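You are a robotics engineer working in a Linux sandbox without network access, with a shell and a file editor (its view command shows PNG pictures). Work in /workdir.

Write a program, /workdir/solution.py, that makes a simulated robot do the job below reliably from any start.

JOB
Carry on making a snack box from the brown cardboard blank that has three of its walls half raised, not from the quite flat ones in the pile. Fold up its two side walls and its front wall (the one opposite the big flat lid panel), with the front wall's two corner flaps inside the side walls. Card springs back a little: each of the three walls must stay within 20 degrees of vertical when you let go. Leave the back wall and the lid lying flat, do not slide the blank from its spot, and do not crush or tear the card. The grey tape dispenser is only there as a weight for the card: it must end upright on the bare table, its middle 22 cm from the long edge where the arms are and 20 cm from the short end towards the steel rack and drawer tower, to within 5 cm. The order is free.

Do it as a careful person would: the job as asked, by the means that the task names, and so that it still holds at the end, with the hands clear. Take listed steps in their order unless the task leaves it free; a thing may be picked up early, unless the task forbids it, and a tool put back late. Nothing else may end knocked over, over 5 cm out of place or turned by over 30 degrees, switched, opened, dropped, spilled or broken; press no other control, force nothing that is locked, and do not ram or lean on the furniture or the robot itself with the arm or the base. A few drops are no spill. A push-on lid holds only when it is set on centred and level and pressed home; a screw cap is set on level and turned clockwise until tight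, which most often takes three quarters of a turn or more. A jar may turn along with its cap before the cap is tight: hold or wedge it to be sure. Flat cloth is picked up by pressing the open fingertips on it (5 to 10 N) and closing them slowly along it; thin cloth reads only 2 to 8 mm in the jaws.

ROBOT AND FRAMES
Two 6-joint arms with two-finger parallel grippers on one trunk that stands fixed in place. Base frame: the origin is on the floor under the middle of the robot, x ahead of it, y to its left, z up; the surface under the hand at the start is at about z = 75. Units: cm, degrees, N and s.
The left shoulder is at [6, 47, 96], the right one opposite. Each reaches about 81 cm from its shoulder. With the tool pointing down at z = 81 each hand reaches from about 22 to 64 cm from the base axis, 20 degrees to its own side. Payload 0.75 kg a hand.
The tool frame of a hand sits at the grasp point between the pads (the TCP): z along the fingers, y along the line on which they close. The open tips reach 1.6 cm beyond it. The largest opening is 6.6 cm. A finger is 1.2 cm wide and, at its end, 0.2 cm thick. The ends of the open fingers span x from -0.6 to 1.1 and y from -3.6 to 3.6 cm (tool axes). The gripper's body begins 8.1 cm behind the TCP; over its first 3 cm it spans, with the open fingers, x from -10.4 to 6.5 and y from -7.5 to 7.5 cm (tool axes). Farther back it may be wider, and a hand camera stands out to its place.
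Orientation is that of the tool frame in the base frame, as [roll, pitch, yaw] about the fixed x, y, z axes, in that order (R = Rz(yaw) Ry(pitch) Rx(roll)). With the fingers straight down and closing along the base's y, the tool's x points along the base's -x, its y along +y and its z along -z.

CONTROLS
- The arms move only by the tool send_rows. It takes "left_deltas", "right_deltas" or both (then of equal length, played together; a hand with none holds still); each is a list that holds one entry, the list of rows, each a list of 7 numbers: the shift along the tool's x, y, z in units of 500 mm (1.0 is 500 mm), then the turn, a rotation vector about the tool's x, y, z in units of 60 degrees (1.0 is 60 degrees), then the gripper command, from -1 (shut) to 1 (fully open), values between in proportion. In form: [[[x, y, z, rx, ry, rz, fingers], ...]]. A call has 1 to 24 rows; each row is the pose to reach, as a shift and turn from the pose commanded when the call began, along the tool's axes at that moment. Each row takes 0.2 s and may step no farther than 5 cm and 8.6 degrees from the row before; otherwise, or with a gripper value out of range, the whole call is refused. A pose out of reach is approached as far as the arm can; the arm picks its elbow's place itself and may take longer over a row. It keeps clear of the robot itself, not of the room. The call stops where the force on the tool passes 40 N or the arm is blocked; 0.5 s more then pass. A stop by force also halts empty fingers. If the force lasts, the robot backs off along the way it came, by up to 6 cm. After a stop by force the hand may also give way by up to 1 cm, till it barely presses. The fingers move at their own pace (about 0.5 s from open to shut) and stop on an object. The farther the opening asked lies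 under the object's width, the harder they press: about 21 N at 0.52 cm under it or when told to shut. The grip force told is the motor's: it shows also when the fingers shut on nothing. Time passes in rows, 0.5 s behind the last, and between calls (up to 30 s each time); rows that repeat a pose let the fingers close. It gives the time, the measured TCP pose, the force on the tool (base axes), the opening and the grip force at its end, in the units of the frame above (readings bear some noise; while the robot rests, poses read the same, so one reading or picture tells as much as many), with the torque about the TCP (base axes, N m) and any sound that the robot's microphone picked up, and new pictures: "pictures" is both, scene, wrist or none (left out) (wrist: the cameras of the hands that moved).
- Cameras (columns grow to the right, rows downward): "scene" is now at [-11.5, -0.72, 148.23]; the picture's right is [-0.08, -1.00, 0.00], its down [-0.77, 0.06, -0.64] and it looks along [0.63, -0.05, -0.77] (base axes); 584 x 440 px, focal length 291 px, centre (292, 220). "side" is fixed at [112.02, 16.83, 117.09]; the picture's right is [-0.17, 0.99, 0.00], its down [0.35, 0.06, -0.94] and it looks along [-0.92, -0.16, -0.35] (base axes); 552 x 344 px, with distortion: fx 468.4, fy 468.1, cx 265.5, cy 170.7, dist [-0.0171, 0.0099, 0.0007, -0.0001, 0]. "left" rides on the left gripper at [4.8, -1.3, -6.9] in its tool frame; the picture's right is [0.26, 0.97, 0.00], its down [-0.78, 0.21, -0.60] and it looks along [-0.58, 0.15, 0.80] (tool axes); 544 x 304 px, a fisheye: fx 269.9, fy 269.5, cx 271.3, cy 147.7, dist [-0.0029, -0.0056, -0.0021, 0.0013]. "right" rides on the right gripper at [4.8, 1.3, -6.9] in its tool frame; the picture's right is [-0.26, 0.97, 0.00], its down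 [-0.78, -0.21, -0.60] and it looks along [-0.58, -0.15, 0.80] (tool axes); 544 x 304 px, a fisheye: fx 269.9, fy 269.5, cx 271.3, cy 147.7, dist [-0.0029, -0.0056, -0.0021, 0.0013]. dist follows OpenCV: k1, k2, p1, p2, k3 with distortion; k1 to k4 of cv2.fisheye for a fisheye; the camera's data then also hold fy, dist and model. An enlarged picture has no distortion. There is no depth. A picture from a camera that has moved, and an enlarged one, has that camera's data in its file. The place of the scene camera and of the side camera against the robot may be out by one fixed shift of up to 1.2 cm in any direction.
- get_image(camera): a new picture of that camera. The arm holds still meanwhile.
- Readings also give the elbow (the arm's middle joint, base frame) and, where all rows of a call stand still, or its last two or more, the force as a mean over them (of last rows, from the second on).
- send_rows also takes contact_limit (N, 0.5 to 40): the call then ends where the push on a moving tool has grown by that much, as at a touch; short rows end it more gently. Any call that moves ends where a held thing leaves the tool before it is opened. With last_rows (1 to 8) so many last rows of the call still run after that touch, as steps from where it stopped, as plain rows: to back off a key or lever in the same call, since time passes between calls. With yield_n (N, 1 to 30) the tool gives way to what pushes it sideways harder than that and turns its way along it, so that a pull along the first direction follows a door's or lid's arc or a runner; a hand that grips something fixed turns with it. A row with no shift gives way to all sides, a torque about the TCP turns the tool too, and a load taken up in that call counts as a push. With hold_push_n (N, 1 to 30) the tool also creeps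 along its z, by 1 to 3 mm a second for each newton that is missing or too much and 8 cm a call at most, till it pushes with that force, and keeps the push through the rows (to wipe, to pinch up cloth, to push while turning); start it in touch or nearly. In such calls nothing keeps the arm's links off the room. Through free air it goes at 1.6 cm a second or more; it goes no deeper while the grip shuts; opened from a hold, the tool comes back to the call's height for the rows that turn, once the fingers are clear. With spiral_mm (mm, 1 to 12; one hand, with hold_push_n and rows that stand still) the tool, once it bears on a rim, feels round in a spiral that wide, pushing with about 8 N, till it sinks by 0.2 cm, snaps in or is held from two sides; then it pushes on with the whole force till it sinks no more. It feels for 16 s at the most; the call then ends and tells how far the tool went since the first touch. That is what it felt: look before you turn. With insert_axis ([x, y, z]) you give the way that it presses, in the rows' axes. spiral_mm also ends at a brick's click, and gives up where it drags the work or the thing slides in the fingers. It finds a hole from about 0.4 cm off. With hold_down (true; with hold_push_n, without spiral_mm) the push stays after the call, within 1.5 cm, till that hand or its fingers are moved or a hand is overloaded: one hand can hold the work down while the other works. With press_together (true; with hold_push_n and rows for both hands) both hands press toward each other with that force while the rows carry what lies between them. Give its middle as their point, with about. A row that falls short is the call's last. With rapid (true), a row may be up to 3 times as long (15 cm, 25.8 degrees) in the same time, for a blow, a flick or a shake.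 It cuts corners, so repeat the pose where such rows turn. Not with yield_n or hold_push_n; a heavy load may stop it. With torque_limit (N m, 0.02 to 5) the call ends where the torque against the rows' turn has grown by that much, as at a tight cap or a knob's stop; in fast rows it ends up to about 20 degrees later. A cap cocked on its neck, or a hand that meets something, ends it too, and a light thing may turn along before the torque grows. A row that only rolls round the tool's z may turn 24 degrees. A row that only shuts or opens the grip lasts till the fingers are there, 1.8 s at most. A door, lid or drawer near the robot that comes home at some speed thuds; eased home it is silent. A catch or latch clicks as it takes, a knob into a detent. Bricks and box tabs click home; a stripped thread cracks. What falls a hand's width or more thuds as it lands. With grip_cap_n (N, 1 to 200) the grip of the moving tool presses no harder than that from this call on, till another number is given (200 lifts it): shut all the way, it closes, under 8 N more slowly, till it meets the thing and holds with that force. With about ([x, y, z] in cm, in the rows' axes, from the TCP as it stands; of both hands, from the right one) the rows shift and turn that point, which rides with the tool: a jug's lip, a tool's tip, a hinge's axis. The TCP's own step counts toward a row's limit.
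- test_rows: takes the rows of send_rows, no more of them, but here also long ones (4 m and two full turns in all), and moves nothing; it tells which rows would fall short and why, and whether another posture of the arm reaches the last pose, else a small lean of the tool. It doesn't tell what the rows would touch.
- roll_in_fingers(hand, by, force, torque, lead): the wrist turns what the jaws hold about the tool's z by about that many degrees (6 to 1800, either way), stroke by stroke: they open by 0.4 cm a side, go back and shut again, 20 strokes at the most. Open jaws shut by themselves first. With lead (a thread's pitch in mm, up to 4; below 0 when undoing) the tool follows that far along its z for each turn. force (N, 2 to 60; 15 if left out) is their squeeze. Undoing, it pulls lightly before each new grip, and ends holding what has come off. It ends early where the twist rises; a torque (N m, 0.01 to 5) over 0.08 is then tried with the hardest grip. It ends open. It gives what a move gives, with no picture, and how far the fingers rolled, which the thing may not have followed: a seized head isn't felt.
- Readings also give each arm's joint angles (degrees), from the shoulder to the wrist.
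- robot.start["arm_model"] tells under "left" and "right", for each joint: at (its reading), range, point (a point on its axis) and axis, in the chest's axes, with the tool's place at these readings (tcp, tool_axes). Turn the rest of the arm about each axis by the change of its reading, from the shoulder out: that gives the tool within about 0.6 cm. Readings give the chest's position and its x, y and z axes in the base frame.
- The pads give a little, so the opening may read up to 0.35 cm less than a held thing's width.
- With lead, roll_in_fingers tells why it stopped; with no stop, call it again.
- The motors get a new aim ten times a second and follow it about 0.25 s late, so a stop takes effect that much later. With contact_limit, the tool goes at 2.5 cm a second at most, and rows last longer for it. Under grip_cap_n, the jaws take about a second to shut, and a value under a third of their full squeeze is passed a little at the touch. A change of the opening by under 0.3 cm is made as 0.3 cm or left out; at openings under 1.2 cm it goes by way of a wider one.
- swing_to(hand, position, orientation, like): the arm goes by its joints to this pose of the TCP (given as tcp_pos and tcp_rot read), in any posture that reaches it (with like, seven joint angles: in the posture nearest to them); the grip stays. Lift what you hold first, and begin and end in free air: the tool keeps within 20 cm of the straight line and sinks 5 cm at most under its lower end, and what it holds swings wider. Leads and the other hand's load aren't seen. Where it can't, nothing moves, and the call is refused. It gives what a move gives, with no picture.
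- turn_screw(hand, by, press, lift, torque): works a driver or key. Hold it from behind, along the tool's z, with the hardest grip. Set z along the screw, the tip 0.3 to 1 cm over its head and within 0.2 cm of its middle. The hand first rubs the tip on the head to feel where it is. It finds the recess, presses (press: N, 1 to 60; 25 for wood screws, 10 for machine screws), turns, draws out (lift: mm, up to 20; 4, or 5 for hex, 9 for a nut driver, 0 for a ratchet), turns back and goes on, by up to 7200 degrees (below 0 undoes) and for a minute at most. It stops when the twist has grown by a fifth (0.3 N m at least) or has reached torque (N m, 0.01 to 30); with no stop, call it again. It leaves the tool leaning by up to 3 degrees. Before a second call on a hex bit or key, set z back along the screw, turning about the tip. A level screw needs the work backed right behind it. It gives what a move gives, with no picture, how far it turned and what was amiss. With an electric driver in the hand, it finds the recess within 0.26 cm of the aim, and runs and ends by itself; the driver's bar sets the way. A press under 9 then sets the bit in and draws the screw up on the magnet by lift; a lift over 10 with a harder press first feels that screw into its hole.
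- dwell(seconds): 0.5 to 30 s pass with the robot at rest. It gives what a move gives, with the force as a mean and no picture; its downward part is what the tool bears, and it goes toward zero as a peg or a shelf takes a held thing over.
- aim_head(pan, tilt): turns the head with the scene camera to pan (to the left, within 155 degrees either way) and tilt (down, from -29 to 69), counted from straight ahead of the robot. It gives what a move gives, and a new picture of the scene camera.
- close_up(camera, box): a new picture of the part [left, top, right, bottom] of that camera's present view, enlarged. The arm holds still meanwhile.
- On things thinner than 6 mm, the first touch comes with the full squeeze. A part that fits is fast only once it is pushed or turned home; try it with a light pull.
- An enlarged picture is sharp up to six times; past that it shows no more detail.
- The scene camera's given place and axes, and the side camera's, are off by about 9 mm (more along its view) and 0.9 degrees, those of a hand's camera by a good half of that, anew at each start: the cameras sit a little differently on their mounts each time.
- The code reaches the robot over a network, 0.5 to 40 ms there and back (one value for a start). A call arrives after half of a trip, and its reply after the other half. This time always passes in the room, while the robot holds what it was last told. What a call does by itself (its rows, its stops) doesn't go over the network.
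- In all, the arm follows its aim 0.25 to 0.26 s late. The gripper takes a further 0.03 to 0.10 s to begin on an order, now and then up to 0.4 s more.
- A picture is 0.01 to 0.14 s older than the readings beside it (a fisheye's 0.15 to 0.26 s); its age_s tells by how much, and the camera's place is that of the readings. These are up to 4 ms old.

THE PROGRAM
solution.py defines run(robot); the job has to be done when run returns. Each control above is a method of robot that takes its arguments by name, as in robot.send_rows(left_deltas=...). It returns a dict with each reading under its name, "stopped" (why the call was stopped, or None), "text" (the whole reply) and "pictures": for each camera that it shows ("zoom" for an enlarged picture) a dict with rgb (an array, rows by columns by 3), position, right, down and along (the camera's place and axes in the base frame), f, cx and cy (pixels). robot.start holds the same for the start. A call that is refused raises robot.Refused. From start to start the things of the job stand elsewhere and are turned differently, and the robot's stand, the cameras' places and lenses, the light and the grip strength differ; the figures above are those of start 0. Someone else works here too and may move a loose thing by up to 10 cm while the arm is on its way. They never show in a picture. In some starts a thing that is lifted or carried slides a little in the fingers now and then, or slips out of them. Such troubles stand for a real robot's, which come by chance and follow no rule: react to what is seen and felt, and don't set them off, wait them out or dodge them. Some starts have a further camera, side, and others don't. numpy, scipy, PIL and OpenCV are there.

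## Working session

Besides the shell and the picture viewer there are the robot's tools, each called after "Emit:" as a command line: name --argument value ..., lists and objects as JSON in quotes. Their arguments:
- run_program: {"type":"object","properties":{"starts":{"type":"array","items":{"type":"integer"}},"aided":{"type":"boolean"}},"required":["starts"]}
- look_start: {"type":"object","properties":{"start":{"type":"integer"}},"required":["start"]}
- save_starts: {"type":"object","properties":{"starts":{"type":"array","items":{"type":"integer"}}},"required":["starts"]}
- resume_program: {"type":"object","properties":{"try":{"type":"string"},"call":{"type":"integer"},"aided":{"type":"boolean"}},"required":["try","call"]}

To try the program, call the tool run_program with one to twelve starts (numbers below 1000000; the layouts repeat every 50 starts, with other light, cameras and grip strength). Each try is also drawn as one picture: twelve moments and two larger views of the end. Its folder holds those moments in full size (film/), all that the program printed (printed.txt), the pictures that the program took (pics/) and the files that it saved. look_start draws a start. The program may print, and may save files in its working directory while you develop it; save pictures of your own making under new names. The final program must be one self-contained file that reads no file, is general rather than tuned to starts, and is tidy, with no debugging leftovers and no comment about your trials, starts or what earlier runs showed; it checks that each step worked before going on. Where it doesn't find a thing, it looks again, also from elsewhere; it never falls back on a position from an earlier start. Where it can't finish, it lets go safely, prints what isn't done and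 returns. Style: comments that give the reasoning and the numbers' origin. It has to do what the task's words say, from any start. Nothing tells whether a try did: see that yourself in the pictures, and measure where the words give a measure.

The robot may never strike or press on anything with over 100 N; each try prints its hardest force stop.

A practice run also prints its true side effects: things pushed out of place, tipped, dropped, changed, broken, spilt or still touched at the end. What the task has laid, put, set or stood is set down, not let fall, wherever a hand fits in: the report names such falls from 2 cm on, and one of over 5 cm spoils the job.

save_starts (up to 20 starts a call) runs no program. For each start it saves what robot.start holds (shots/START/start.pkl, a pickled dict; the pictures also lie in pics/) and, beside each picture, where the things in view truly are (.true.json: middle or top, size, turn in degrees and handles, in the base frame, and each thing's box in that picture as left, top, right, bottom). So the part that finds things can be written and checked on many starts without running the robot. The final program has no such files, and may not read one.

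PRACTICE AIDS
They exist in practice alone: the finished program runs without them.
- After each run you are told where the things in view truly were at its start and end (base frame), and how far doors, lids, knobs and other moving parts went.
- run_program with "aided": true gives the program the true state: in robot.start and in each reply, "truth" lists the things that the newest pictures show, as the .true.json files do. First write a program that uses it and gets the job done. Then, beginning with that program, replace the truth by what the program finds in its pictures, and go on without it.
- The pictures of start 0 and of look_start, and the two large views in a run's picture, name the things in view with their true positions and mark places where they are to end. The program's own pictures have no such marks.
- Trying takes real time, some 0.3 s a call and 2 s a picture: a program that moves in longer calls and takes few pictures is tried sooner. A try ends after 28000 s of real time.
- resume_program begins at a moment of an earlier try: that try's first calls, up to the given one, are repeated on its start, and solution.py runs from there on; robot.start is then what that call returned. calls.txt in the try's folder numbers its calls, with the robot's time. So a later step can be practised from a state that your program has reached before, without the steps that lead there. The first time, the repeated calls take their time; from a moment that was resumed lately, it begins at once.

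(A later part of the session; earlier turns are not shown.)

Emit:
run_program --starts '[16,5,2,8,13,35,4,12,30,41]' --aided true

```text
start 16: the program crashed; ended at 169 s after 102 calls; force stops 3, the hardest at 40 N; side effects: tape dispenser is still touched; picture: runs/017_start16/film.png
truly, at the start (base frame, cm): left wall middle [53.0, -5.1, 77.7], turned to 54.9 degrees (shut 90.0, open 0.0); right wall middle [53.0, -24.9, 77.7], turned to 54.8 degrees (shut 90.0, open 0.0); front wall middle [45.0, -15.0, 77.9], turned to 54.8 degrees (shut 90.0, open 0.0); tape dispenser middle [59.0, -15.0, 78.7], turned 0.0 degrees; packing table's front top [43.0, -3.0, 75.0], turned -90.0 degrees; kitchen scale tare button middle [47.1, 9.5, 76.9], slid to -0.0 (shut 0.0, open 0.2); front right corner flap middle [47.4, -22.8, 79.6], turned to 90.0 degrees (shut 90.0, open 0.0); front left corner flap middle [47.4, -7.2, 79.6], turned to 90.0 degrees (shut 90.0, open 0.0); front left locking tongue middle [49.5, -4.5, 78.6], turned to -0.0 degrees (shut 25.0, open 0.0); front right locking tongue middle [49.5, -25.6, 78.6], turned to -0.0 degrees (shut 25.0, open 0.0); back right locking tongue middle [56.5, -25.6, 78.6], turned to -0.0 degrees (shut 25.0, open 0.0); back left locking tongue middle [56.5, -4.5, 78.6], turned to -0.0 degrees (shut 25.0, open 0.0); kitchen scale middle [55.7, 15.0, 75.9], turned -90.0 degrees; half-folded box middle [53.0, -15.0, 75.0], turned 180.0 degrees; back right corner flap middle [62.3, -25.5, 75.1], turned to 0.1 degrees (shut 90.0, open 0.0); back left corner flap middle [62.3, -4.5, 75.0], turned to 0.0 degrees (shut 90.0, open 0.0)
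truly, at the end (base frame, cm): left wall middle [53.0, -6.7, 78.3], turned to 84.8 degrees (shut 90.0, open 0.0); right wall middle [53.0, -23.8, 78.3], turned to 77.0 degrees (shut 90.0, open 0.0); front wall middle [46.5, -15.0, 78.5], turned to 81.1 degrees (shut 90.0, open 0.0); tape dispenser middle [49.1, 5.3, 79.1], turned 177.0 degrees; packing table's front top [43.0, -3.0, 75.0], turned -90.0 degrees; kitchen scale tare button middle [47.0, 12.5, 76.9], slid to -0.0 (shut 0.0, open 0.2); front left locking tongue middle [49.5, -6.6, 79.4], turned to -0.0 degrees (shut 25.0, open 0.0); front left corner flap middle [49.3, -7.8, 78.9], turned to 101.8 degrees (shut 90.0, open 0.0); back left locking tongue middle [56.5, -6.6, 79.4], turned to -0.0 degrees (shut 25.0, open 0.0); kitchen scale middle [56.3, 16.8, 75.9], turned -98.0 degrees; back left corner flap middle [62.3, -4.5, 75.1], turned to 0.0 degrees (shut 90.0, open 0.0); half-folded box middle [53.0, -15.0, 75.1], turned 180.0 degrees; back wall middle [62.5, -15.0, 75.1], turned to 0.1 degrees (shut 90.0, open 0.0); left lid skirt middle [71.7, -4.5, 75.1], turned to -0.1 degrees (shut 90.0, open 0.0); front right corner flap middle [49.3, -22.8, 79.0], turned to 90.0 degrees (shut 90.0, open 0.0); front right locking tongue middle [49.5, -24.0, 79.3], turned to -0.0 degrees (shut 25.0, open 0.0)
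truly, parts that move: left wall turns from 90 (shut) to 0 (open) degrees: 54.9 at the start, 54.8 to 94.2 on the way, 84.8 at the end; right wall turns from 90 (shut) to 0 (open) degrees: 54.8 at the start, 54.8 to 86.1 on the way, 77 at the end; front wall turns from 90 (shut) to 0 (open) degrees: 54.8 at the start, 54.8 to 89.6 on the way, 81.1 at the end; kitchen scale tare button slides from 0 (shut) to 2 (open) mm: -0 at the start, -0 to -0 on the way, -0 at the end; front right corner flap turns from 90 (shut) to 0 (open) degrees: 90 at the start, 90 to 90 on the way, 90 at the end; front left corner flap turns from 90 (shut) to 0 (open) degrees: 90 at the start, 90 to 111.5 on the way, 101.8 at the end; front left locking tongue turns from 25 (shut) to 0 (open) degrees: -0 at the start, -0 to -0 on the way, -0 at the end; front right locking tongue turns from 25 (shut) to 0 (open) degrees: -0 at the start, -0 to -0 on the way, -0 at the end
 0.0 slack 9.7
need 5.57965466525048 [ 0.6  1.8 -8. ]
  moved [0. 0. 0.]
pick1 r [ 58.98 -15.    81.91] err [0.28 0.05 0.18] [ 0.  -0.5  0.2] gap 6.55 slack 8.1
  shut None [ 59.24 -14.64  82.17] F 18 gap 1.93 x=[53.0, -15.0, 75.0],180.0,0 disp=[59.0, -15.1, 78.8],0.0,1 scale=[56.3, 16.8, 75.9],-98.0,0
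  swing None [37.44 10.12 91.  ] F 19 gap 1.88 x=[53.0, -15.0, 75.1],180.0,0 disp=[37.6, 9.6, 87.9],88.0,3 scale=[56.3, 16.8, 75.9],-98.0,0
  unload None [35.52  7.84 81.89] F 16 gap 1.88 x=[53.0, -15.0, 75.1],180.0,0 disp=[35.8, 7.2, 78.8],89.0,2 scale=[56.3, 16.8, 75.9],-98.0,0
  off None [35.62  8.41 87.27] F 8 gap 6.61 x=[53.0, -15.0, 75.1],180.0,0 disp=[35.8, 7.3, 78.6],88.0,0 scale=[56.3, 16.8, 75.9],-98.0,0
  moved [0. 0. 0.]
pick2 l [35.87  9.45 82.3 ] err [-0.    0.03 -0.03] [-0.1  0.2  0.1] gap 6.55 slack 17.3
  shut None [35.7   9.4  82.19] F 9 gap 3.86 x=[53.0, -15.0, 75.1],180.0,0 disp=[36.3, 7.2, 78.6],86.0,0 scale=[56.3, 16.8, 75.9],-98.0,0
  reshut None [36.46  9.39 82.76] F 6 gap 1.9 x=[53.0, -15.0, 75.1],180.0,0 disp=[36.2, 7.2, 78.7],86.0,2 scale=[56.3, 16.8, 75.9],-98.0,0
stopped stopped in row 4 (left hand): the force on the tool passed its limit at 40 N (the readings are from after the stop); the commanded pose is now the measured one
stopped stopped in row 3 (left hand): the force on the tool passed its limit at 40 N (the readings are from after the stop); the commanded pose is now the measured one
stopped stopped in row 6 (left hand): the force on the tool passed its limit at 40 N (the readings are from after the stop); the commanded pose is now the measured one
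Traceback (most recent call last):
  File "solution.py", line 268, in run
    try: job(robot)
         ~~~^^^^^^^
  File "solution.py", line 354, in job
    L.go(*held(H,F+np.r_[1.5*n[:2],0],1.9),step=1); L.go(*held(H,F,1.5),step=0.5); r.img(a.side,'put2_over'); st(a,'over',None)
                                                    ~~~~^^^^^^^^^^^^^^^^^^^^^^^^^
  File "solution.py", line 211, in go
    raise Trouble(f"the {self.side} arm was stopped: {stopped}")
<run_path>.Trouble: the left arm was stopped: stopped in row 6 (left hand): the force on the tool passed its limit at 40 N (the readings are from after the stop); the commanded pose is now the measured one

start 5: the program ran to its end; ended at 170 s after 106 calls; force stops 0; side effects: none; picture: runs/017_start5/film.png
truly, at the start (base frame, cm): left wall middle [48.0, -5.1, 77.7], turned to 55.2 degrees (shut 90.0, open 0.0); right wall middle [48.0, -24.9, 77.7], turned to 54.9 degrees (shut 90.0, open 0.0); front wall middle [40.0, -15.0, 77.9], turned to 55.2 degrees (shut 90.0, open 0.0); tape dispenser middle [54.0, -15.0, 78.7], turned 0.0 degrees; packing table's front top [38.0, -3.0, 75.0], turned -90.0 degrees; front right locking tongue middle [44.5, -25.5, 78.6], turned to -0.0 degrees (shut 25.0, open 0.0); back right locking tongue middle [51.5, -25.5, 78.6], turned to -0.0 degrees (shut 25.0, open 0.0); front right corner flap middle [42.4, -22.8, 79.6], turned to 90.0 degrees (shut 90.0, open 0.0); kitchen scale tare button middle [40.5, 9.5, 76.9], slid to -0.0 (shut 0.0, open 0.2); front left corner flap middle [42.4, -7.2, 79.6], turned to 90.0 degrees (shut 90.0, open 0.0); front left locking tongue middle [44.5, -4.5, 78.7], turned to -0.0 degrees (shut 25.0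, open 0.0); back right corner flap middle [57.3, -25.5, 75.3], turned to 4.8 degrees (shut 90.0, open 0.0); back left locking tongue middle [51.5, -4.5, 78.7], turned to -0.0 degrees (shut 25.0, open 0.0); kitchen scale middle [49.1, 15.0, 75.9], turned -90.0 degrees; half-folded box middle [48.0, -15.0, 75.0], turned 180.0 degrees; back wall middle [57.5, -15.0, 75.0], turned to 0.0 degrees (shut 90.0, open 0.0)
truly, at the end (base frame, cm): left wall middle [48.0, -6.6, 78.3], turned to 85.2 degrees (shut 90.0, open 0.0); right wall middle [48.0, -23.3, 78.3], turned to 83.0 degrees (shut 90.0, open 0.0); front wall middle [41.3, -14.9, 78.4], turned to 77.6 degrees (shut 90.0, open 0.0); tape dispenser middle [44.9, 6.3, 78.6], turned 175.0 degrees; packing table's front top [38.0, -3.0, 75.0], turned -90.0 degrees; front right locking tongue middle [44.5, -23.4, 79.4], turned to -0.0 degrees (shut 25.0, open 0.0); front right corner flap middle [44.1, -22.5, 79.1], turned to 94.1 degrees (shut 90.0, open 0.0); back right locking tongue middle [51.5, -23.4, 79.4], turned to -0.0 degrees (shut 25.0, open 0.0); kitchen scale tare button middle [40.5, 13.4, 76.9], slid to -0.0 (shut 0.0, open 0.2); kitchen scale middle [49.8, 17.7, 75.9], turned -97.0 degrees; half-folded box middle [48.0, -14.9, 75.1], turned 180.0 degrees; back right corner flap middle [57.3, -25.4, 75.2], turned to 3.5 degrees (shut 90.0, open 0.0); front left corner flap middle [44.1, -7.5, 79.1], turned to 99.1 degrees (shut 90.0, open 0.0); front left locking tongue middle [44.5, -6.5, 79.4], turned to -0.0 degrees (shut 25.0, open 0.0); back left locking tongue middle [51.5, -6.5, 79.4], turned to -0.0 degrees (shut 25.0, open 0.0); back wall middle [57.5, -14.9, 75.1], turned to 0.0 degrees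 (shut 90.0, open 0.0)
truly, parts that move: left wall turns from 90 (shut) to 0 (open) degrees: 55.2 at the start, 55.1 to 94.2 on the way, 85.2 at the end; right wall turns from 90 (shut) to 0 (open) degrees: 54.9 at the start, 54.9 to 92.6 on the way, 83 at the end; front wall turns from 90 (shut) to 0 (open) degrees: 55.2 at the start, 55.2 to 86.8 on the way, 77.6 at the end; front right locking tongue turns from 25 (shut) to 0 (open) degrees: -0 at the start, -0 to -0 on the way, -0 at the end; back right locking tongue turns from 25 (shut) to 0 (open) degrees: -0 at the start, -0 to -0 on the way, -0 at the end; front right corner flap turns from 90 (shut) to 0 (open) degrees: 90 at the start, 90 to 99.6 on the way, 94.1 at the end; kitchen scale tare button slides from 0 (shut) to 2 (open) mm: -0 at the start, -0 to -0 on the way, -0 at the end; front left corner flap turns from 90 (shut) to 0 (open) degrees: 90 at the start, 90 to 106.7 on the way, 99.1 at the end
 fl=90.0 fr=90.0 box=[48.0, -15.0, 75.0],180.0,0 disp=[54.0, -15.0, 78.7],0.0,0 scale=[49.1, 15.0, 75.9],-90.0,0
right r [ 47.61 -24.26  81.34] err [ 0.07 -0.01  0.07] [-0.1  0.2  0.1] gap 0.0 slack 20.0
  pushed F=78.7 L=55.1 R=92.6 fl=90.0 fr=99.6 box=[48.0, -15.0, 75.0],180.0,0 disp=[54.0, -15.0, 78.7],0.0,0 scale=[49.1, 15.0, 75.9],-90.0,0
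  free F=78.7 L=55.1 R=83.7 fl=90.0 fr=94.4 box=[48.0, -15.0, 75.0],180.0,0 disp=[54.0, -15.0, 78.7],0.0,0 scale=[49.1, 15.0, 75.9],-90.0,0
left l [47.55 -5.39 80.87] err [ 0.04 -0.03 -0.07] [ 0.1  0.2 -0.2] gap 0.0 slack 7.4
  pushed F=78.6 L=94.2 R=83.6 fl=106.7 fr=94.3 box=[48.0, -15.0, 75.0],180.0,0 disp=[54.0, -15.0, 78.7],0.0,0 scale=[49.1, 15.0, 75.9],-90.0,0
  free F=78.3 L=85.6 R=83.5 fl=99.2 fr=94.3 box=[48.0, -15.0, 75.0],180.0,0 disp=[54.0, -15.0, 78.7],0.0,0 scale=[49.1, 15.0, 75.9],-90.0,0
need 8.200000000000003 -90.0
scale l [45.07 10.4  77.57] err [-0.29 -0.86  0.57] [-0.9 -0.7 -0.8] gap 0.0 slack 10.7
need 4.897173054823167 [ 0.7  2.7 -8. ]
  moved [0. 0. 0.]
pick1 r [ 54.22 -15.    82.05] err [-0.06  0.04 -0.28] [-0.1 -0.3 -0. ] gap 6.56 slack 9.4
  shut None [ 54.17 -15.25  81.52] F 6 gap 1.9 =[48.0, -14.9, 75.0],180.0,0 disp=[54.1, -14.8, 78.7],0.0,0 scale=[49.8, 17.7, 75.9],-98.0,0
  swing None [32.27  8.77 91.  ] F 20 gap 1.88 =[48.0, -14.9, 75.1],180.0,0 disp=[32.2, 8.6, 87.3],88.0,4 scale=[49.8, 17.7, 75.9],-98.0,0
  unload None [31.21  6.43 82.76] F 20 gap 1.89 =[48.0, -14.9, 75.1],180.0,0 disp=[30.9, 6.4, 78.6],90.0,0 scale=[49.8, 17.7, 75.9],-98.0,0
  off None [30.87  6.16 87.69] F 9 gap 6.54 =[48.0, -14.9, 75.1],180.0,0 disp=[30.9, 6.4, 78.6],90.0,0 scale=[49.8, 17.7, 75.9],-98.0,0
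  moved [0. 0. 0.]
pick2 l [30.9   8.55 82.3 ] err [-0.07  0.07 -0.09] [-0.   0.3  0.2] gap 6.59 slack 20.0
  shut None [31.06  8.65 82.15] F 6 gap 1.93 =[48.0, -14.9, 75.1],180.0,0 disp=[30.7, 6.4, 78.6],88.0,0 scale=[49.8, 17.7, 75.9],-98.0,0
  over None [42.12  6.09 83.88] F 28 gap 1.88 =[48.0, -14.9, 75.1],180.0,0 disp=[44.7, 6.1, 80.7],176.0,3 scale=[49.8, 17.7, 75.9],-98.0,0
  unload None [42.09  6.22 82.23] F 9 gap 1.88 =[48.0, -14.9, 75.1],180.0,0 disp=[44.7, 6.2, 79.1],176.0,4 scale=[49.8, 17.7, 75.9],-97.0,0
  put [ 44.32   6.15 180.  ] =[48.0, -14.9, 75.1],180.0,0 disp=[44.9, 6.3, 78.6],175.0,0 scale=[49.8, 17.7, 75.9],-97.0,0
END F=77.6 L=85.2 R=83.0 fl=99.1 fr=94.1 box=[48.0, -14.9, 75.1],180.0,0 disp=[44.9, 6.3, 78.6],175.0,0 scale=[49.8, 17.7, 75.9],-97.0,0 e 4.701063709417263 d 2.789265136196269

start 2: the program ran to its end; ended at 179 s after 113 calls; force stops 1, the hardest at 40 N; side effects: none; picture: runs/017_start2/film.png
truly, at the start (base frame, cm): left wall middle [48.0, -0.1, 77.7], turned to 55.2 degrees (shut 90.0, open 0.0); right wall middle [48.0, -19.9, 77.7], turned to 54.9 degrees (shut 90.0, open 0.0); front wall middle [40.0, -10.0, 77.9], turned to 55.2 degrees (shut 90.0, open 0.0); tape dispenser middle [54.0, -10.0, 78.7], turned 0.0 degrees; packing table's front top [38.0, 2.0, 75.0], turned -90.0 degrees; front right corner flap middle [42.4, -17.8, 79.6], turned to 90.0 degrees (shut 90.0, open 0.0); front right locking tongue middle [44.5, -20.5, 78.6], turned to -0.0 degrees (shut 25.0, open 0.0); front left corner flap middle [42.4, -2.2, 79.6], turned to 90.0 degrees (shut 90.0, open 0.0); back right locking tongue middle [51.5, -20.5, 78.6], turned to -0.0 degrees (shut 25.0, open 0.0); front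 left locking tongue middle [44.5, 0.5, 78.7], turned to -0.0 degrees (shut 25.0, open 0.0); kitchen scale tare button middle [40.7, 14.5, 76.9], slid to -0.0 (shut 0.0, open 0.2); half-folded box middle [48.0, -10.0, 75.0], turned 180.0 degrees; back left locking tongue middle [51.5, 0.5, 78.7], turned to -0.0 degrees (shut 25.0, open 0.0); back right corner flap middle [57.3, -20.5, 75.3], turned to 5.0 degrees (shut 90.0, open 0.0); kitchen scale middle [49.3, 20.0, 75.9], turned -90.0 degrees; back wall middle [57.5, -10.0, 75.0], turned to 0.0 degrees (shut 90.0, open 0.0)
truly, at the end (base frame, cm): left wall middle [48.0, -1.1, 78.2], turned to 76.2 degrees (shut 90.0, open 0.0); right wall middle [48.0, -18.1, 78.3], turned to 85.2 degrees (shut 90.0, open 0.0); front wall middle [41.0, -9.8, 78.4], turned to 73.8 degrees (shut 90.0, open 0.0); tape dispenser middle [44.9, 11.0, 78.6], turned 179.0 degrees; packing table's front top [38.0, 2.0, 75.0], turned -90.0 degrees; kitchen scale tare button middle [40.8, 18.3, 76.9], slid to -0.0 (shut 0.0, open 0.2); front right locking tongue middle [44.5, -18.2, 79.4], turned to -0.0 degrees (shut 25.0, open 0.0); front right corner flap middle [43.8, -17.3, 79.2], turned to 96.7 degrees (shut 90.0, open 0.0); kitchen scale middle [50.0, 22.8, 75.9], turned -97.0 degrees; back right locking tongue middle [51.5, -18.2, 79.4], turned to -0.0 degrees (shut 25.0, open 0.0); back right corner flap middle [57.3, -20.4, 75.2], turned to 2.6 degrees (shut 90.0, open 0.0); half-folded box middle [48.0, -9.9, 75.1], turned 180.0 degrees; front left corner flap middle [43.9, -2.0, 79.2], turned to 90.0 degrees (shut 90.0, open 0.0)
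truly, parts that move: left wall turns from 90 (shut) to 0 (open) degrees: 55.2 at the start, 55.1 to 86.7 on the way, 76.2 at the end; right wall turns from 90 (shut) to 0 (open) degrees: 54.9 at the start, 54.9 to 95 on the way, 85.2 at the end; front wall turns from 90 (shut) to 0 (open) degrees: 55.2 at the start, 55.2 to 83.7 on the way, 73.8 at the end; front right corner flap turns from 90 (shut) to 0 (open) degrees: 90 at the start, 90 to 106.1 on the way, 96.7 at the end; front right locking tongue turns from 25 (shut) to 0 (open) degrees: -0 at the start, -0 to -0 on the way, -0 at the end; front left corner flap turns from 90 (shut) to 0 (open) degrees: 90 at the start, 90 to 90 on the way, 90 at the end; back right locking tongue turns from 25 (shut) to 0 (open) degrees: -0 at the start, -0 to -0 on the way, -0 at the end; front left locking tongue turns from 25 (shut) to 0 (open) degrees: -0 at the start, -0 to -0 on the way, -0 at the end
26  81.34] err [-0.02  0.06 -0.01] [-0.3  0.1  0.4] gap 0.0 slack 17.8
  pushed F=75.3 L=55.1 R=95.0 fl=90.0 fr=106.1 box=[48.0, -10.0, 75.0],180.0,0 disp=[54.0, -10.0, 78.7],0.0,0 scale=[49.3, 20.0, 75.9],-90.0,0
  free F=75.1 L=55.1 R=86.6 fl=90.0 fr=97.2 box=[48.0, -10.0, 75.0],180.0,0 disp=[54.0, -10.0, 78.7],0.0,0 scale=[49.3, 20.0, 75.9],-90.0,0
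left l [47.66 -0.62 81.23] err [0.08 0.03 0.02] [-0.1 -0.3 -0.1] gap 0.0 slack 6.8
  pushed F=75.0 L=86.7 R=86.4 fl=90.0 fr=97.1 box=[48.0, -10.0, 75.0],180.0,0 disp=[54.0, -10.0, 78.7],0.0,0 scale=[49.3, 20.0, 75.9],-90.0,0
  free F=74.9 L=77.6 R=86.4 fl=90.0 fr=97.0 box=[48.0, -10.0, 75.0],180.0,0 disp=[54.0, -10.0, 78.7],0.0,0 scale=[49.3, 20.0, 75.9],-90.0,0
need 8.200000000000003 -90.0
scale l [45.07 15.4  77.57] err [-0.28 -0.89  0.34] [-0.4 -0.8 -1.6] gap 0.0 slack 14.2
need 4.9405940669774076 [ 0.7  2.7 -7. ]
  moved [0. 0. 0.]
pick1 r [ 53.98 -10.    81.91] err [-0.09 -0.1  -0.18] [-0.  -0.   0.2] gap 6.59 slack 8.5
  shut None [ 54.16 -10.56  81.63] F 8 gap 1.89 =[48.0, -9.9, 75.0],180.0,0 disp=[54.2, -9.1, 78.7],4.0,0 scale=[50.0, 22.7, 75.9],-97.0,0
  swing None [32.31 12.8  91.4 ] F 13 gap 1.89 =[48.0, -9.9, 75.1],180.0,0 disp=[32.0, 13.2, 87.1],92.0,6 scale=[50.0, 22.7, 75.9],-97.0,0
  unload None [31.31 10.3  82.92] F 25 gap 1.91 =[48.0, -9.9, 75.1],180.0,0 disp=[30.6, 10.9, 78.7],94.0,1 scale=[50.0, 22.7, 75.9],-97.0,0
  off None [30.91 10.1  87.33] F 10 gap 6.61 =[48.0, -9.9, 75.1],180.0,0 disp=[30.7, 10.9, 78.6],94.0,0 scale=[50.0, 22.7, 75.9],-97.0,0
  moved [0. 0. 0.]
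pick2 l [30.55 13.04 82.3 ] err [-0.06  0.27 -0.06] [0.1 0.6 0.1] gap 6.61 slack 24.0
  shut None [30.38 13.29 82.22] F 5 gap 2.95 =[48.0, -9.9, 75.1],180.0,0 disp=[30.5, 11.0, 78.8],97.0,3 scale=[50.0, 22.7, 75.9],-97.0,0
  reshut None [30.24 13.17 82.69] F 7 gap 1.87 =[48.0, -9.9, 75.1],180.0,0 disp=[30.4, 11.1, 78.6],97.0,0 scale=[50.0, 22.7, 75.9],-97.0,0
  over None [42.05 11.09 84.22] F 27 gap 1.89 =[48.0, -9.9, 75.1],180.0,0 disp=[44.4, 11.1, 80.3],-180.0,1 scale=[50.0, 22.7, 75.9],-97.0,0
  unload None [42.15 11.09 83.01] F 7 gap 1.87 =[48.0, -9.9, 75.1],180.0,0 disp=[44.8, 11.1, 79.3],179.0,6 scale=[50.0, 22.8, 75.9],-97.0,0
  put [ 44.4  11.1 180. ] =[48.0, -9.9, 75.1],180.0,0 disp=[44.9, 11.0, 78.6],179.0,0 scale=[50.0, 22.8, 75.9],-97.0,0
END F=73.8 L=76.2 R=85.2 fl=90.0 fr=96.7 box=[48.0, -9.9, 75.1],180.0,0 disp=[44.9, 11.0, 78.6],179.0,0 scale=[50.0, 22.8, 75.9],-97.0,0 e 5.000999900019995 d 2.8861739379323637

start 8: the program crashed; ended at 148 s after 97 calls; force stops 1, the hardest at 40 N; side effects: tape dispenser is still touched; picture: runs/017_start8/film.png
truly, at the start (base frame, cm): left wall middle [48.0, -5.1, 77.7], turned to 54.9 degrees (shut 90.0, open 0.0); right wall middle [48.0, -24.9, 77.7], turned to 54.9 degrees (shut 90.0, open 0.0); front wall middle [40.0, -15.0, 77.9], turned to 55.0 degrees (shut 90.0, open 0.0); tape dispenser middle [54.0, -15.0, 78.7], turned 0.0 degrees; packing table's front top [38.0, -3.0, 75.0], turned -90.0 degrees; front left locking tongue middle [44.5, -4.5, 78.6], turned to -0.0 degrees (shut 25.0, open 0.0); front left corner flap middle [42.4, -7.2, 79.6], turned to 90.0 degrees (shut 90.0, open 0.0); back left locking tongue middle [51.5, -4.5, 78.6], turned to -0.0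 degrees (shut 25.0, open 0.0); kitchen scale tare button middle [55.4, 18.1, 76.9], slid to -0.0 (shut 0.0, open 0.2); front right corner flap middle [42.4, -22.8, 79.6], turned to 90.0 degrees (shut 90.0, open 0.0); front right locking tongue middle [44.5, -25.5, 78.6], turned to -0.0 degrees (shut 25.0, open 0.0); back right locking tongue middle [51.5, -25.5, 78.6], turned to -0.0 degrees (shut 25.0, open 0.0); back left corner flap middle [57.3, -4.5, 75.1], turned to 0.1 degrees (shut 90.0, open 0.0); kitchen scale middle [64.0, 23.6, 75.9], turned -90.0 degrees; half-folded box middle [48.0, -15.0, 75.0], turned 180.0 degrees; back right corner flap middle [57.3, -25.5, 75.1], turned to 0.1 degrees (shut 90.0, open 0.0)
truly, at the end (base frame, cm): left wall middle [48.5, -6.9, 78.2], turned to 74.6 degrees (shut 90.0, open 0.0); right wall middle [48.3, -25.0, 78.1], turned to 67.7 degrees (shut 90.0, open 0.0); front wall middle [41.9, -15.7, 78.5], turned to 80.8 degrees (shut 90.0, open 0.0); tape dispenser middle [39.5, 1.0, 79.8], turned 85.0 degrees; packing table's front top [38.0, -3.0, 75.0], turned -90.0 degrees; front left locking tongue middle [45.0, -6.5, 79.3], turned to -0.0 degrees (shut 25.0, open 0.0); front left corner flap middle [44.8, -7.9, 79.0], turned to 90.0 degrees (shut 90.0, open 0.0); back left locking tongue middle [52.0, -6.6, 79.3], turned to -0.0 degrees (shut 25.0, open 0.0); back left corner flap middle [57.9, -5.3, 75.1], turned to 0.1 degrees (shut 90.0, open 0.0); kitchen scale tare button middle [55.4, 18.1, 76.9], slid to -0.0 (shut 0.0, open 0.2); half-folded box middle [48.4, -15.7, 75.0], turned 179.0 degrees; back wall middle [57.9, -15.8, 75.0], turned to -0.0 degrees (shut 90.0, open 0.0); front right corner flap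 middle [44.7, -23.5, 79.0], turned to 90.0 degrees (shut 90.0, open 0.0); front right locking tongue middle [44.8, -25.4, 79.1], turned to -0.0 degrees (shut 25.0, open 0.0); left lid skirt middle [67.2, -5.4, 75.1], turned to 0.1 degrees (shut 90.0, open 0.0); back right locking tongue middle [51.8, -25.4, 79.1], turned to -0.0 degrees (shut 25.0, open 0.0)
truly, parts that move: left wall turns from 90 (shut) to 0 (open) degrees: 54.9 at the start, 54.9 to 85.8 on the way, 74.6 at the end; right wall turns from 90 (shut) to 0 (open) degrees: 54.9 at the start, 54.9 to 79.3 on the way, 67.7 at the end; front wall turns from 90 (shut) to 0 (open) degrees: 55 at the start, 55 to 89.1 on the way, 80.8 at the end; front left locking tongue turns from 25 (shut) to 0 (open) degrees: -0 at the start, -0 to -0 on the way, -0 at the end; front left corner flap turns from 90 (shut) to 0 (open) degrees: 90 at the start, 90 to 90 on the way, 90 at the end; back left locking tongue turns from 25 (shut) to 0 (open) degrees: -0 at the start, -0 to -0 on the way, -0 at the end; kitchen scale tare button slides from 0 (shut) to 2 (open) mm: -0 at the start, -0 to -0 on the way, -0 at the end; front right corner flap turns from 90 (shut) to 0 (open) degrees: 90 at the start, 90 to 90 on the way, 90 at the end
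0 disp=[54.0, -15.0, 78.7],0.0,0 scale=[64.0, 23.6, 75.9],-90.0,0
need -4.299999999999999 180.0
  moved [0. 0. 0.]
pick1 r [ 54.22 -15.    82.05] err [-0.03 -0.18  0.02] [-0.1 -0.1 -0.2] gap 6.61 slack 9.4
  shut None [ 54.08 -14.82  82.05] F 6 gap 1.98 =[47.9, -15.5, 75.0],180.0,0 disp=[53.9, -15.7, 78.7],-1.0,0 scale=[64.0, 23.6, 75.9],-90.0,0
  swing None [32.33  8.56 91.03] F 10 gap 1.86 =[47.9, -15.5, 75.0],180.0,0 disp=[32.3, 8.4, 88.0],86.0,7 scale=[64.0, 23.6, 75.9],-90.0,0
  unload None [30.52  6.18 82.31] F 16 gap 1.86 =[47.9, -15.5, 75.0],180.0,0 disp=[31.0, 5.8, 79.3],85.0,5 scale=[64.0, 23.6, 75.9],-90.0,0
  off None [30.63  6.04 87.38] F 10 gap 6.57 =[47.9, -15.5, 75.0],180.0,0 disp=[30.9, 6.1, 78.6],85.0,0 scale=[64.0, 23.6, 75.9],-90.0,0
  moved [ 2.33 -2.4   0.  ]
pick2 l [33.41  5.84 82.3 ] err [-0.03 -0.09  0.65] [-0.3 -0.1  0.4] gap 6.46 slack 16.0
  shut None [33.18  5.67 82.14] F 5 gap 0.0 =[47.9, -15.5, 75.0],180.0,0 disp=[36.9, -0.1, 78.6],86.0,0 scale=[64.0, 23.6, 75.9],-90.0,0
  reshut None [37.59  1.97 81.94] F 21 gap 3.84 =[47.9, -15.5, 75.0],180.0,0 disp=[38.2, -0.6, 78.7],82.0,2 scale=[64.0, 23.6, 75.9],-90.0,0
  reshut None [39.05  1.22 82.38] F 7 gap 5.78 =[47.9, -15.5, 75.0],180.0,0 disp=[38.6, -0.5, 78.6],78.0,0 scale=[64.0, 23.6, 75.9],-90.0,0
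  reshut None [38.98  1.59 82.73] F 6 gap 1.98 =[47.9, -15.5, 75.0],180.0,0 disp=[38.6, -0.5, 78.6],78.0,1 scale=[64.0, 23.6, 75.9],-90.0,0
  there stopped in row 3 (left hand): the force on the tool passed its limit at 40 N (the readings [39.73  3.08 83.93] F 20 gap 1.86 =[48.4, -15.7, 75.0],179.0,0 disp=[39.5, 1.0, 79.8],85.0,2 scale=[64.0, 23.6, 75.9],-90.0,0
Traceback (most recent call last):
  File "solution.py", line 268, in run
    try: job(robot)
         ~~~^^^^^^^
  File "solution.py", line 353, in job
    st(a,'there',L.move(*held(H,F+np.r_[2*n[:2],0],3.5),1.5))
    ~~^^^^^^^^^^^^^^^^^^^^^^^^^^^^^^^^^^^^^^^^^^^^^^^^^^^^^^^
  File "solution.py", line 326, in st
    if s and (a.gap<1.5 or 'held' not in s): raise Trouble(s)
                                             ^^^^^^^^^^^^^^^^
<run_path>.Trouble: stopped in row 3 (left hand): the force on the tool passed its limit at 40 N (the readings are from after the stop); the commanded pose is now the measured one

start 13: the program crashed; ended at 124 s after 79 calls; force stops 0; side effects: none; picture: runs/017_start13/film.png
truly, at the start (base frame, cm): left wall middle [48.0, 4.9, 77.7], turned to 54.9 degrees (shut 90.0, open 0.0); right wall middle [48.0, -14.9, 77.7], turned to 54.9 degrees (shut 90.0, open 0.0); front wall middle [40.0, -5.0, 77.9], turned to 55.0 degrees (shut 90.0, open 0.0); tape dispenser middle [54.0, -5.0, 78.7], turned 0.0 degrees; packing table's front top [38.0, 7.0, 75.0], turned -90.0 degrees; front left locking tongue middle [44.5, 5.5, 78.6], turned to -0.0 degrees (shut 25.0, open 0.0); front left corner flap middle [42.4, 2.8, 79.6], turned to 90.0 degrees (shut 90.0, open 0.0); back left locking tongue middle [51.5, 5.5, 78.6], turned to -0.0 degrees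 (shut 25.0, open 0.0); front right corner flap middle [42.4, -12.8, 79.6], turned to 90.0 degrees (shut 90.0, open 0.0); front right locking tongue middle [44.5, -15.5, 78.6], turned to -0.0 degrees (shut 25.0, open 0.0); kitchen scale tare button middle [55.4, 26.6, 76.9], slid to -0.0 (shut 0.0, open 0.2); back left corner flap middle [57.3, 5.5, 75.1], turned to 0.1 degrees (shut 90.0, open 0.0); back right locking tongue middle [51.5, -15.5, 78.6], turned to -0.0 degrees (shut 25.0, open 0.0); half-folded box middle [48.0, -5.0, 75.0], turned 180.0 degrees; kitchen scale middle [64.0, 32.1, 75.9], turned -90.0 degrees; back wall middle [57.5, -5.0, 75.0], turned to 0.0 degrees (shut 90.0, open 0.0)
truly, at the end (base frame, cm): left wall middle [48.0, 4.1, 78.2], turned to 74.3 degrees (shut 90.0, open 0.0); right wall middle [48.1, -13.4, 78.3], turned to 78.7 degrees (shut 90.0, open 0.0); front wall middle [41.2, -4.8, 78.4], turned to 75.2 degrees (shut 90.0, open 0.0); tape dispenser middle [32.0, 15.4, 78.6], turned 92.0 degrees; packing table's front top [38.0, 7.0, 75.0], turned -90.0 degrees; front left locking tongue middle [44.5, 4.4, 79.3], turned to -0.0 degrees (shut 25.0, open 0.0); front left corner flap middle [44.0, 3.0, 79.2], turned to 90.0 degrees (shut 90.0, open 0.0); back left locking tongue middle [51.5, 4.4, 79.3], turned to -0.0 degrees (shut 25.0, open 0.0); kitchen scale tare button middle [55.4, 26.6, 76.9], slid to -0.0 (shut 0.0, open 0.2); half-folded box middle [48.1, -4.8, 75.0], turned -180.0 degrees; back left corner flap middle [57.4, 5.8, 75.1], turned to 0.2 degrees (shut 90.0, open 0.0); front right corner flap middle [44.0, -12.6, 79.2], turned to 90.0 degrees (shut 90.0, open 0.0); front right locking tongue middle [44.6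, -13.7, 79.4], turned to -0.0 degrees (shut 25.0, open 0.0); back wall middle [57.6, -4.7, 75.0], turned to -0.0 degrees (shut 90.0, open 0.0); back right locking tongue middle [51.6, -13.6, 79.4], turned to -0.0 degrees (shut 25.0, open 0.0); kitchen scale middle [64.0, 32.1, 75.9], turned -90.0 degrees
truly, parts that move: left wall turns from 90 (shut) to 0 (open) degrees: 54.9 at the start, 54.9 to 84 on the way, 74.3 at the end; right wall turns from 90 (shut) to 0 (open) degrees: 54.9 at the start, 54.9 to 88.2 on the way, 78.7 at the end; front wall turns from 90 (shut) to 0 (open) degrees: 55 at the start, 55 to 84.8 on the way, 75.2 at the end; front left locking tongue turns from 25 (shut) to 0 (open) degrees: -0 at the start, -0 to -0 on the way, -0 at the end; front left corner flap turns from 90 (shut) to 0 (open) degrees: 90 at the start, 90 to 90 on the way, 90 at the end; back left locking tongue turns from 25 (shut) to 0 (open) degrees: -0 at the start, -0 to -0 on the way, -0 at the end; front right corner flap turns from 90 (shut) to 0 (open) degrees: 90 at the start, 90 to 90 on the way, 90 at the end; front right locking tongue turns from 25 (shut) to 0 (open) degrees: -0 at the start, -0 to -0 on the way, -0 at the end
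.1  0.1] gap 0.0 slack 8.7
  pushed F=76.3 L=84.0 R=79.2 fl=90.0 fr=90.0 box=[48.0, -5.0, 75.0],180.0,0 disp=[54.0, -5.0, 78.7],0.0,0 scale=[64.0, 32.1, 75.9],-90.0,0
  free F=76.3 L=74.8 R=79.2 fl=90.0 fr=90.0 box=[48.0, -5.0, 75.0],180.0,0 disp=[54.0, -5.0, 78.7],0.0,0 scale=[64.0, 32.1, 75.9],-90.0,0
need -4.299999999999999 180.0
  moved [0. 0. 0.]
pick1 r [53.59 -5.   81.52] err [ 0.17 -0.03  0.18] [-0.  -0.2 -0.2] gap 6.57 slack 8.1
  shut None [53.89 -5.1  81.7 ] F 14 gap 1.86 =[48.1, -4.8, 75.0],-180.0,0 disp=[54.1, -4.8, 78.7],0.0,0 scale=[64.0, 32.1, 75.9],-90.0,0
  swing None [32.21 18.94 90.19] F 11 gap 1.86 =[48.1, -4.8, 75.0],-180.0,0 disp=[32.5, 19.9, 88.1],89.0,3 scale=[64.0, 32.1, 75.9],-90.0,0
  unload None [30.26 15.38 81.28] F 1 gap 1.86 =[48.1, -4.8, 75.0],-180.0,0 disp=[30.7, 16.1, 78.8],89.0,3 scale=[64.0, 32.1, 75.9],-90.0,0
  off None [30.56 16.38 86.47] F 8 gap 6.61 =[48.1, -4.8, 75.0],-180.0,0 disp=[30.9, 16.1, 78.6],89.0,0 scale=[64.0, 32.1, 75.9],-90.0,0
  moved [0. 0. 0.]
pick2 l [30.94 18.25 82.3 ] err [-0.09 -0.11 -0.02] [0.1 0.2 0.4] gap 6.61 slack 26.9
  shut None [30.6  18.12 82.08] F 12 gap 1.98 =[48.1, -4.8, 75.0],-180.0,0 disp=[30.9, 16.1, 78.6],89.0,0 scale=[64.0, 32.1, 75.9],-90.0,0
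  up stopped in row 5 (left hand): the held thing left the tool; the commanded pose is now the  [32.81 15.82 85.02] F 8 gap 0.0 =[48.1, -4.8, 75.0],-180.0,0 disp=[32.0, 15.4, 78.6],92.0,0 scale=[64.0, 32.1, 75.9],-90.0,0
Traceback (most recent call last):
  File "solution.py", line 268, in run
    try: job(robot)
         ~~~^^^^^^^
  File "solution.py", line 351, in job
    hoist(a,3.5,R,False); r.img(a.side,'pick2_held')
    ~~~~~^^^^^^^^^^^^^^^
  File "solution.py", line 319, in hoist
    a.way[1:3]=0,-1; up=a.arc(q,top,R,0.5); st(a,'load',a.follow(up[:5],load=1)); st(a,'up',a.follow(up[4:-1:2]+up[-1:],ease=True))
                                                                                  ~~^^^^^^^^^^^^^^^^^^^^^^^^^^^^^^^^^^^^^^^^^^^^^^^
  File "solution.py", line 326, in st
    if s and (a.gap<1.5 or 'held' not in s): raise Trouble(s)
                                             ^^^^^^^^^^^^^^^^
<run_path>.Trouble: stopped in row 5 (left hand): the held thing left the tool; the commanded pose is now the measured one

start 35: the program ran to its end; ended at 159 s after 104 calls; force stops 0; side effects: none; picture: runs/017_start35/film.png
truly, at the start (base frame, cm): left wall middle [53.0, -0.1, 77.7], turned to 54.9 degrees (shut 90.0, open 0.0); right wall middle [53.0, -19.9, 77.7], turned to 54.9 degrees (shut 90.0, open 0.0); front wall middle [45.0, -10.0, 77.9], turned to 55.0 degrees (shut 90.0, open 0.0); tape dispenser middle [59.0, -10.0, 78.7], turned 0.0 degrees; packing table's front top [43.0, 2.0, 75.0], turned -90.0 degrees; front left corner flap middle [47.4, -2.2, 79.6], turned to 90.0 degrees (shut 90.0, open 0.0); front left locking tongue middle [49.5, 0.5, 78.6], turned to -0.0 degrees (shut 25.0, open 0.0); kitchen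 scale tare button middle [55.3, 14.5, 76.9], slid to -0.0 (shut 0.0, open 0.2); back left locking tongue middle [56.5, 0.5, 78.6], turned to -0.0 degrees (shut 25.0, open 0.0); front right corner flap middle [47.4, -17.8, 79.6], turned to 90.0 degrees (shut 90.0, open 0.0); front right locking tongue middle [49.5, -20.5, 78.6], turned to -0.0 degrees (shut 25.0, open 0.0); half-folded box middle [53.0, -10.0, 75.0], turned 180.0 degrees; back left corner flap middle [62.3, 0.5, 75.1], turned to 0.1 degrees (shut 90.0, open 0.0); kitchen scale middle [63.9, 20.0, 75.9], turned -90.0 degrees; back right locking tongue middle [56.5, -20.5, 78.6], turned to -0.0 degrees (shut 25.0, open 0.0); back wall middle [62.5, -10.0, 75.0], turned to 0.0 degrees (shut 90.0, open 0.0)
truly, at the end (base frame, cm): left wall middle [53.0, -1.3, 78.3], turned to 85.6 degrees (shut 90.0, open 0.0); right wall middle [53.2, -18.1, 78.3], turned to 80.3 degrees (shut 90.0, open 0.0); front wall middle [46.2, -9.6, 78.4], turned to 75.6 degrees (shut 90.0, open 0.0); tape dispenser middle [49.2, 16.6, 78.6], turned 101.0 degrees; packing table's front top [43.0, 2.0, 75.0], turned -90.0 degrees; front right locking tongue middle [49.7, -18.3, 79.4], turned to -0.0 degrees (shut 25.0, open 0.0); front right corner flap middle [49.1, -17.3, 79.2], turned to 91.7 degrees (shut 90.0, open 0.0); back right locking tongue middle [56.7, -18.2, 79.4], turned to -0.0 degrees (shut 25.0, open 0.0); kitchen scale tare button middle [55.3, 14.5, 76.9], slid to -0.0 (shut 0.0, open 0.2)
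truly, parts that move: left wall turns from 90 (shut) to 0 (open) degrees: 54.9 at the start, 54.9 to 95.9 on the way, 85.6 at the end; right wall turns from 90 (shut) to 0 (open) degrees: 54.9 at the start, 54.9 to 90.9 on the way, 80.3 at the end; front wall turns from 90 (shut) to 0 (open) degrees: 55 at the start, 55 to 86.8 on the way, 75.6 at the end; front left corner flap turns from 90 (shut) to 0 (open) degrees: 90 at the start, 90 to 114 on the way, 103.4 at the end; front left locking tongue turns from 25 (shut) to 0 (open) degrees: -0 at the start, -0 to -0 on the way, -0 at the end; kitchen scale tare button slides from 0 (shut) to 2 (open) mm: -0 at the start, -0 to -0 on the way, -0 at the end; back left locking tongue turns from 25 (shut) to 0 (open) degrees: -0 at the start, -0 to -0 on the way, -0 at the end; front right corner flap turns from 90 (shut) to 0 (open) degrees: 90 at the start, 90 to 91.9 on the way, 91.7 at the end
04 -0.05] [-0.3 -0.1  0.3] gap 0.0 slack 13.4
  pushed F=78.7 L=54.9 R=90.9 fl=90.0 fr=91.7 box=[53.0, -10.0, 75.0],180.0,0 disp=[59.0, -10.0, 78.7],0.0,0 scale=[63.9, 20.0, 75.9],-90.0,0
  free F=78.7 L=54.9 R=82.1 fl=90.0 fr=91.9 box=[53.0, -10.0, 75.0],180.0,0 disp=[59.0, -10.0, 78.7],0.0,0 scale=[63.9, 20.0, 75.9],-90.0,0
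left l [52.55 -0.39 80.87] err [-0.16  0.01 -0.13] [ 0.   0.2 -0.3] gap 0.0 slack 7.3
  pushed F=78.6 L=95.9 R=81.9 fl=114.0 fr=91.8 box=[53.0, -10.0, 75.0],180.0,0 disp=[59.0, -10.0, 78.7],0.0,0 scale=[63.9, 20.0, 75.9],-90.0,0
  free F=78.1 L=86.5 R=81.9 fl=103.4 fr=91.8 box=[53.0, -10.0, 75.0],180.0,0 disp=[59.0, -10.0, 78.7],0.0,0 scale=[63.9, 20.0, 75.9],-90.0,0
need 0.8000000000000025 180.0
  moved [0. 0. 0.]
pick1 r [ 58.59 -10.    81.52] err [0.22 0.15 0.43] [ 0.6 -0.7  0. ] gap 6.59 slack 8.7
  shut None [ 59.02 -10.11  81.95] F 9 gap 1.91 x=[53.1, -9.6, 75.0],-179.0,0 disp=[59.1, -9.3, 78.7],2.0,1 scale=[63.9, 20.0, 75.9],-90.0,0
  swing None [38.07 15.13 90.93] F 20 gap 1.87 x=[53.1, -9.5, 75.0],-179.0,0 disp=[37.6, 15.6, 87.1],93.0,4 scale=[63.9, 20.0, 75.9],-90.0,0
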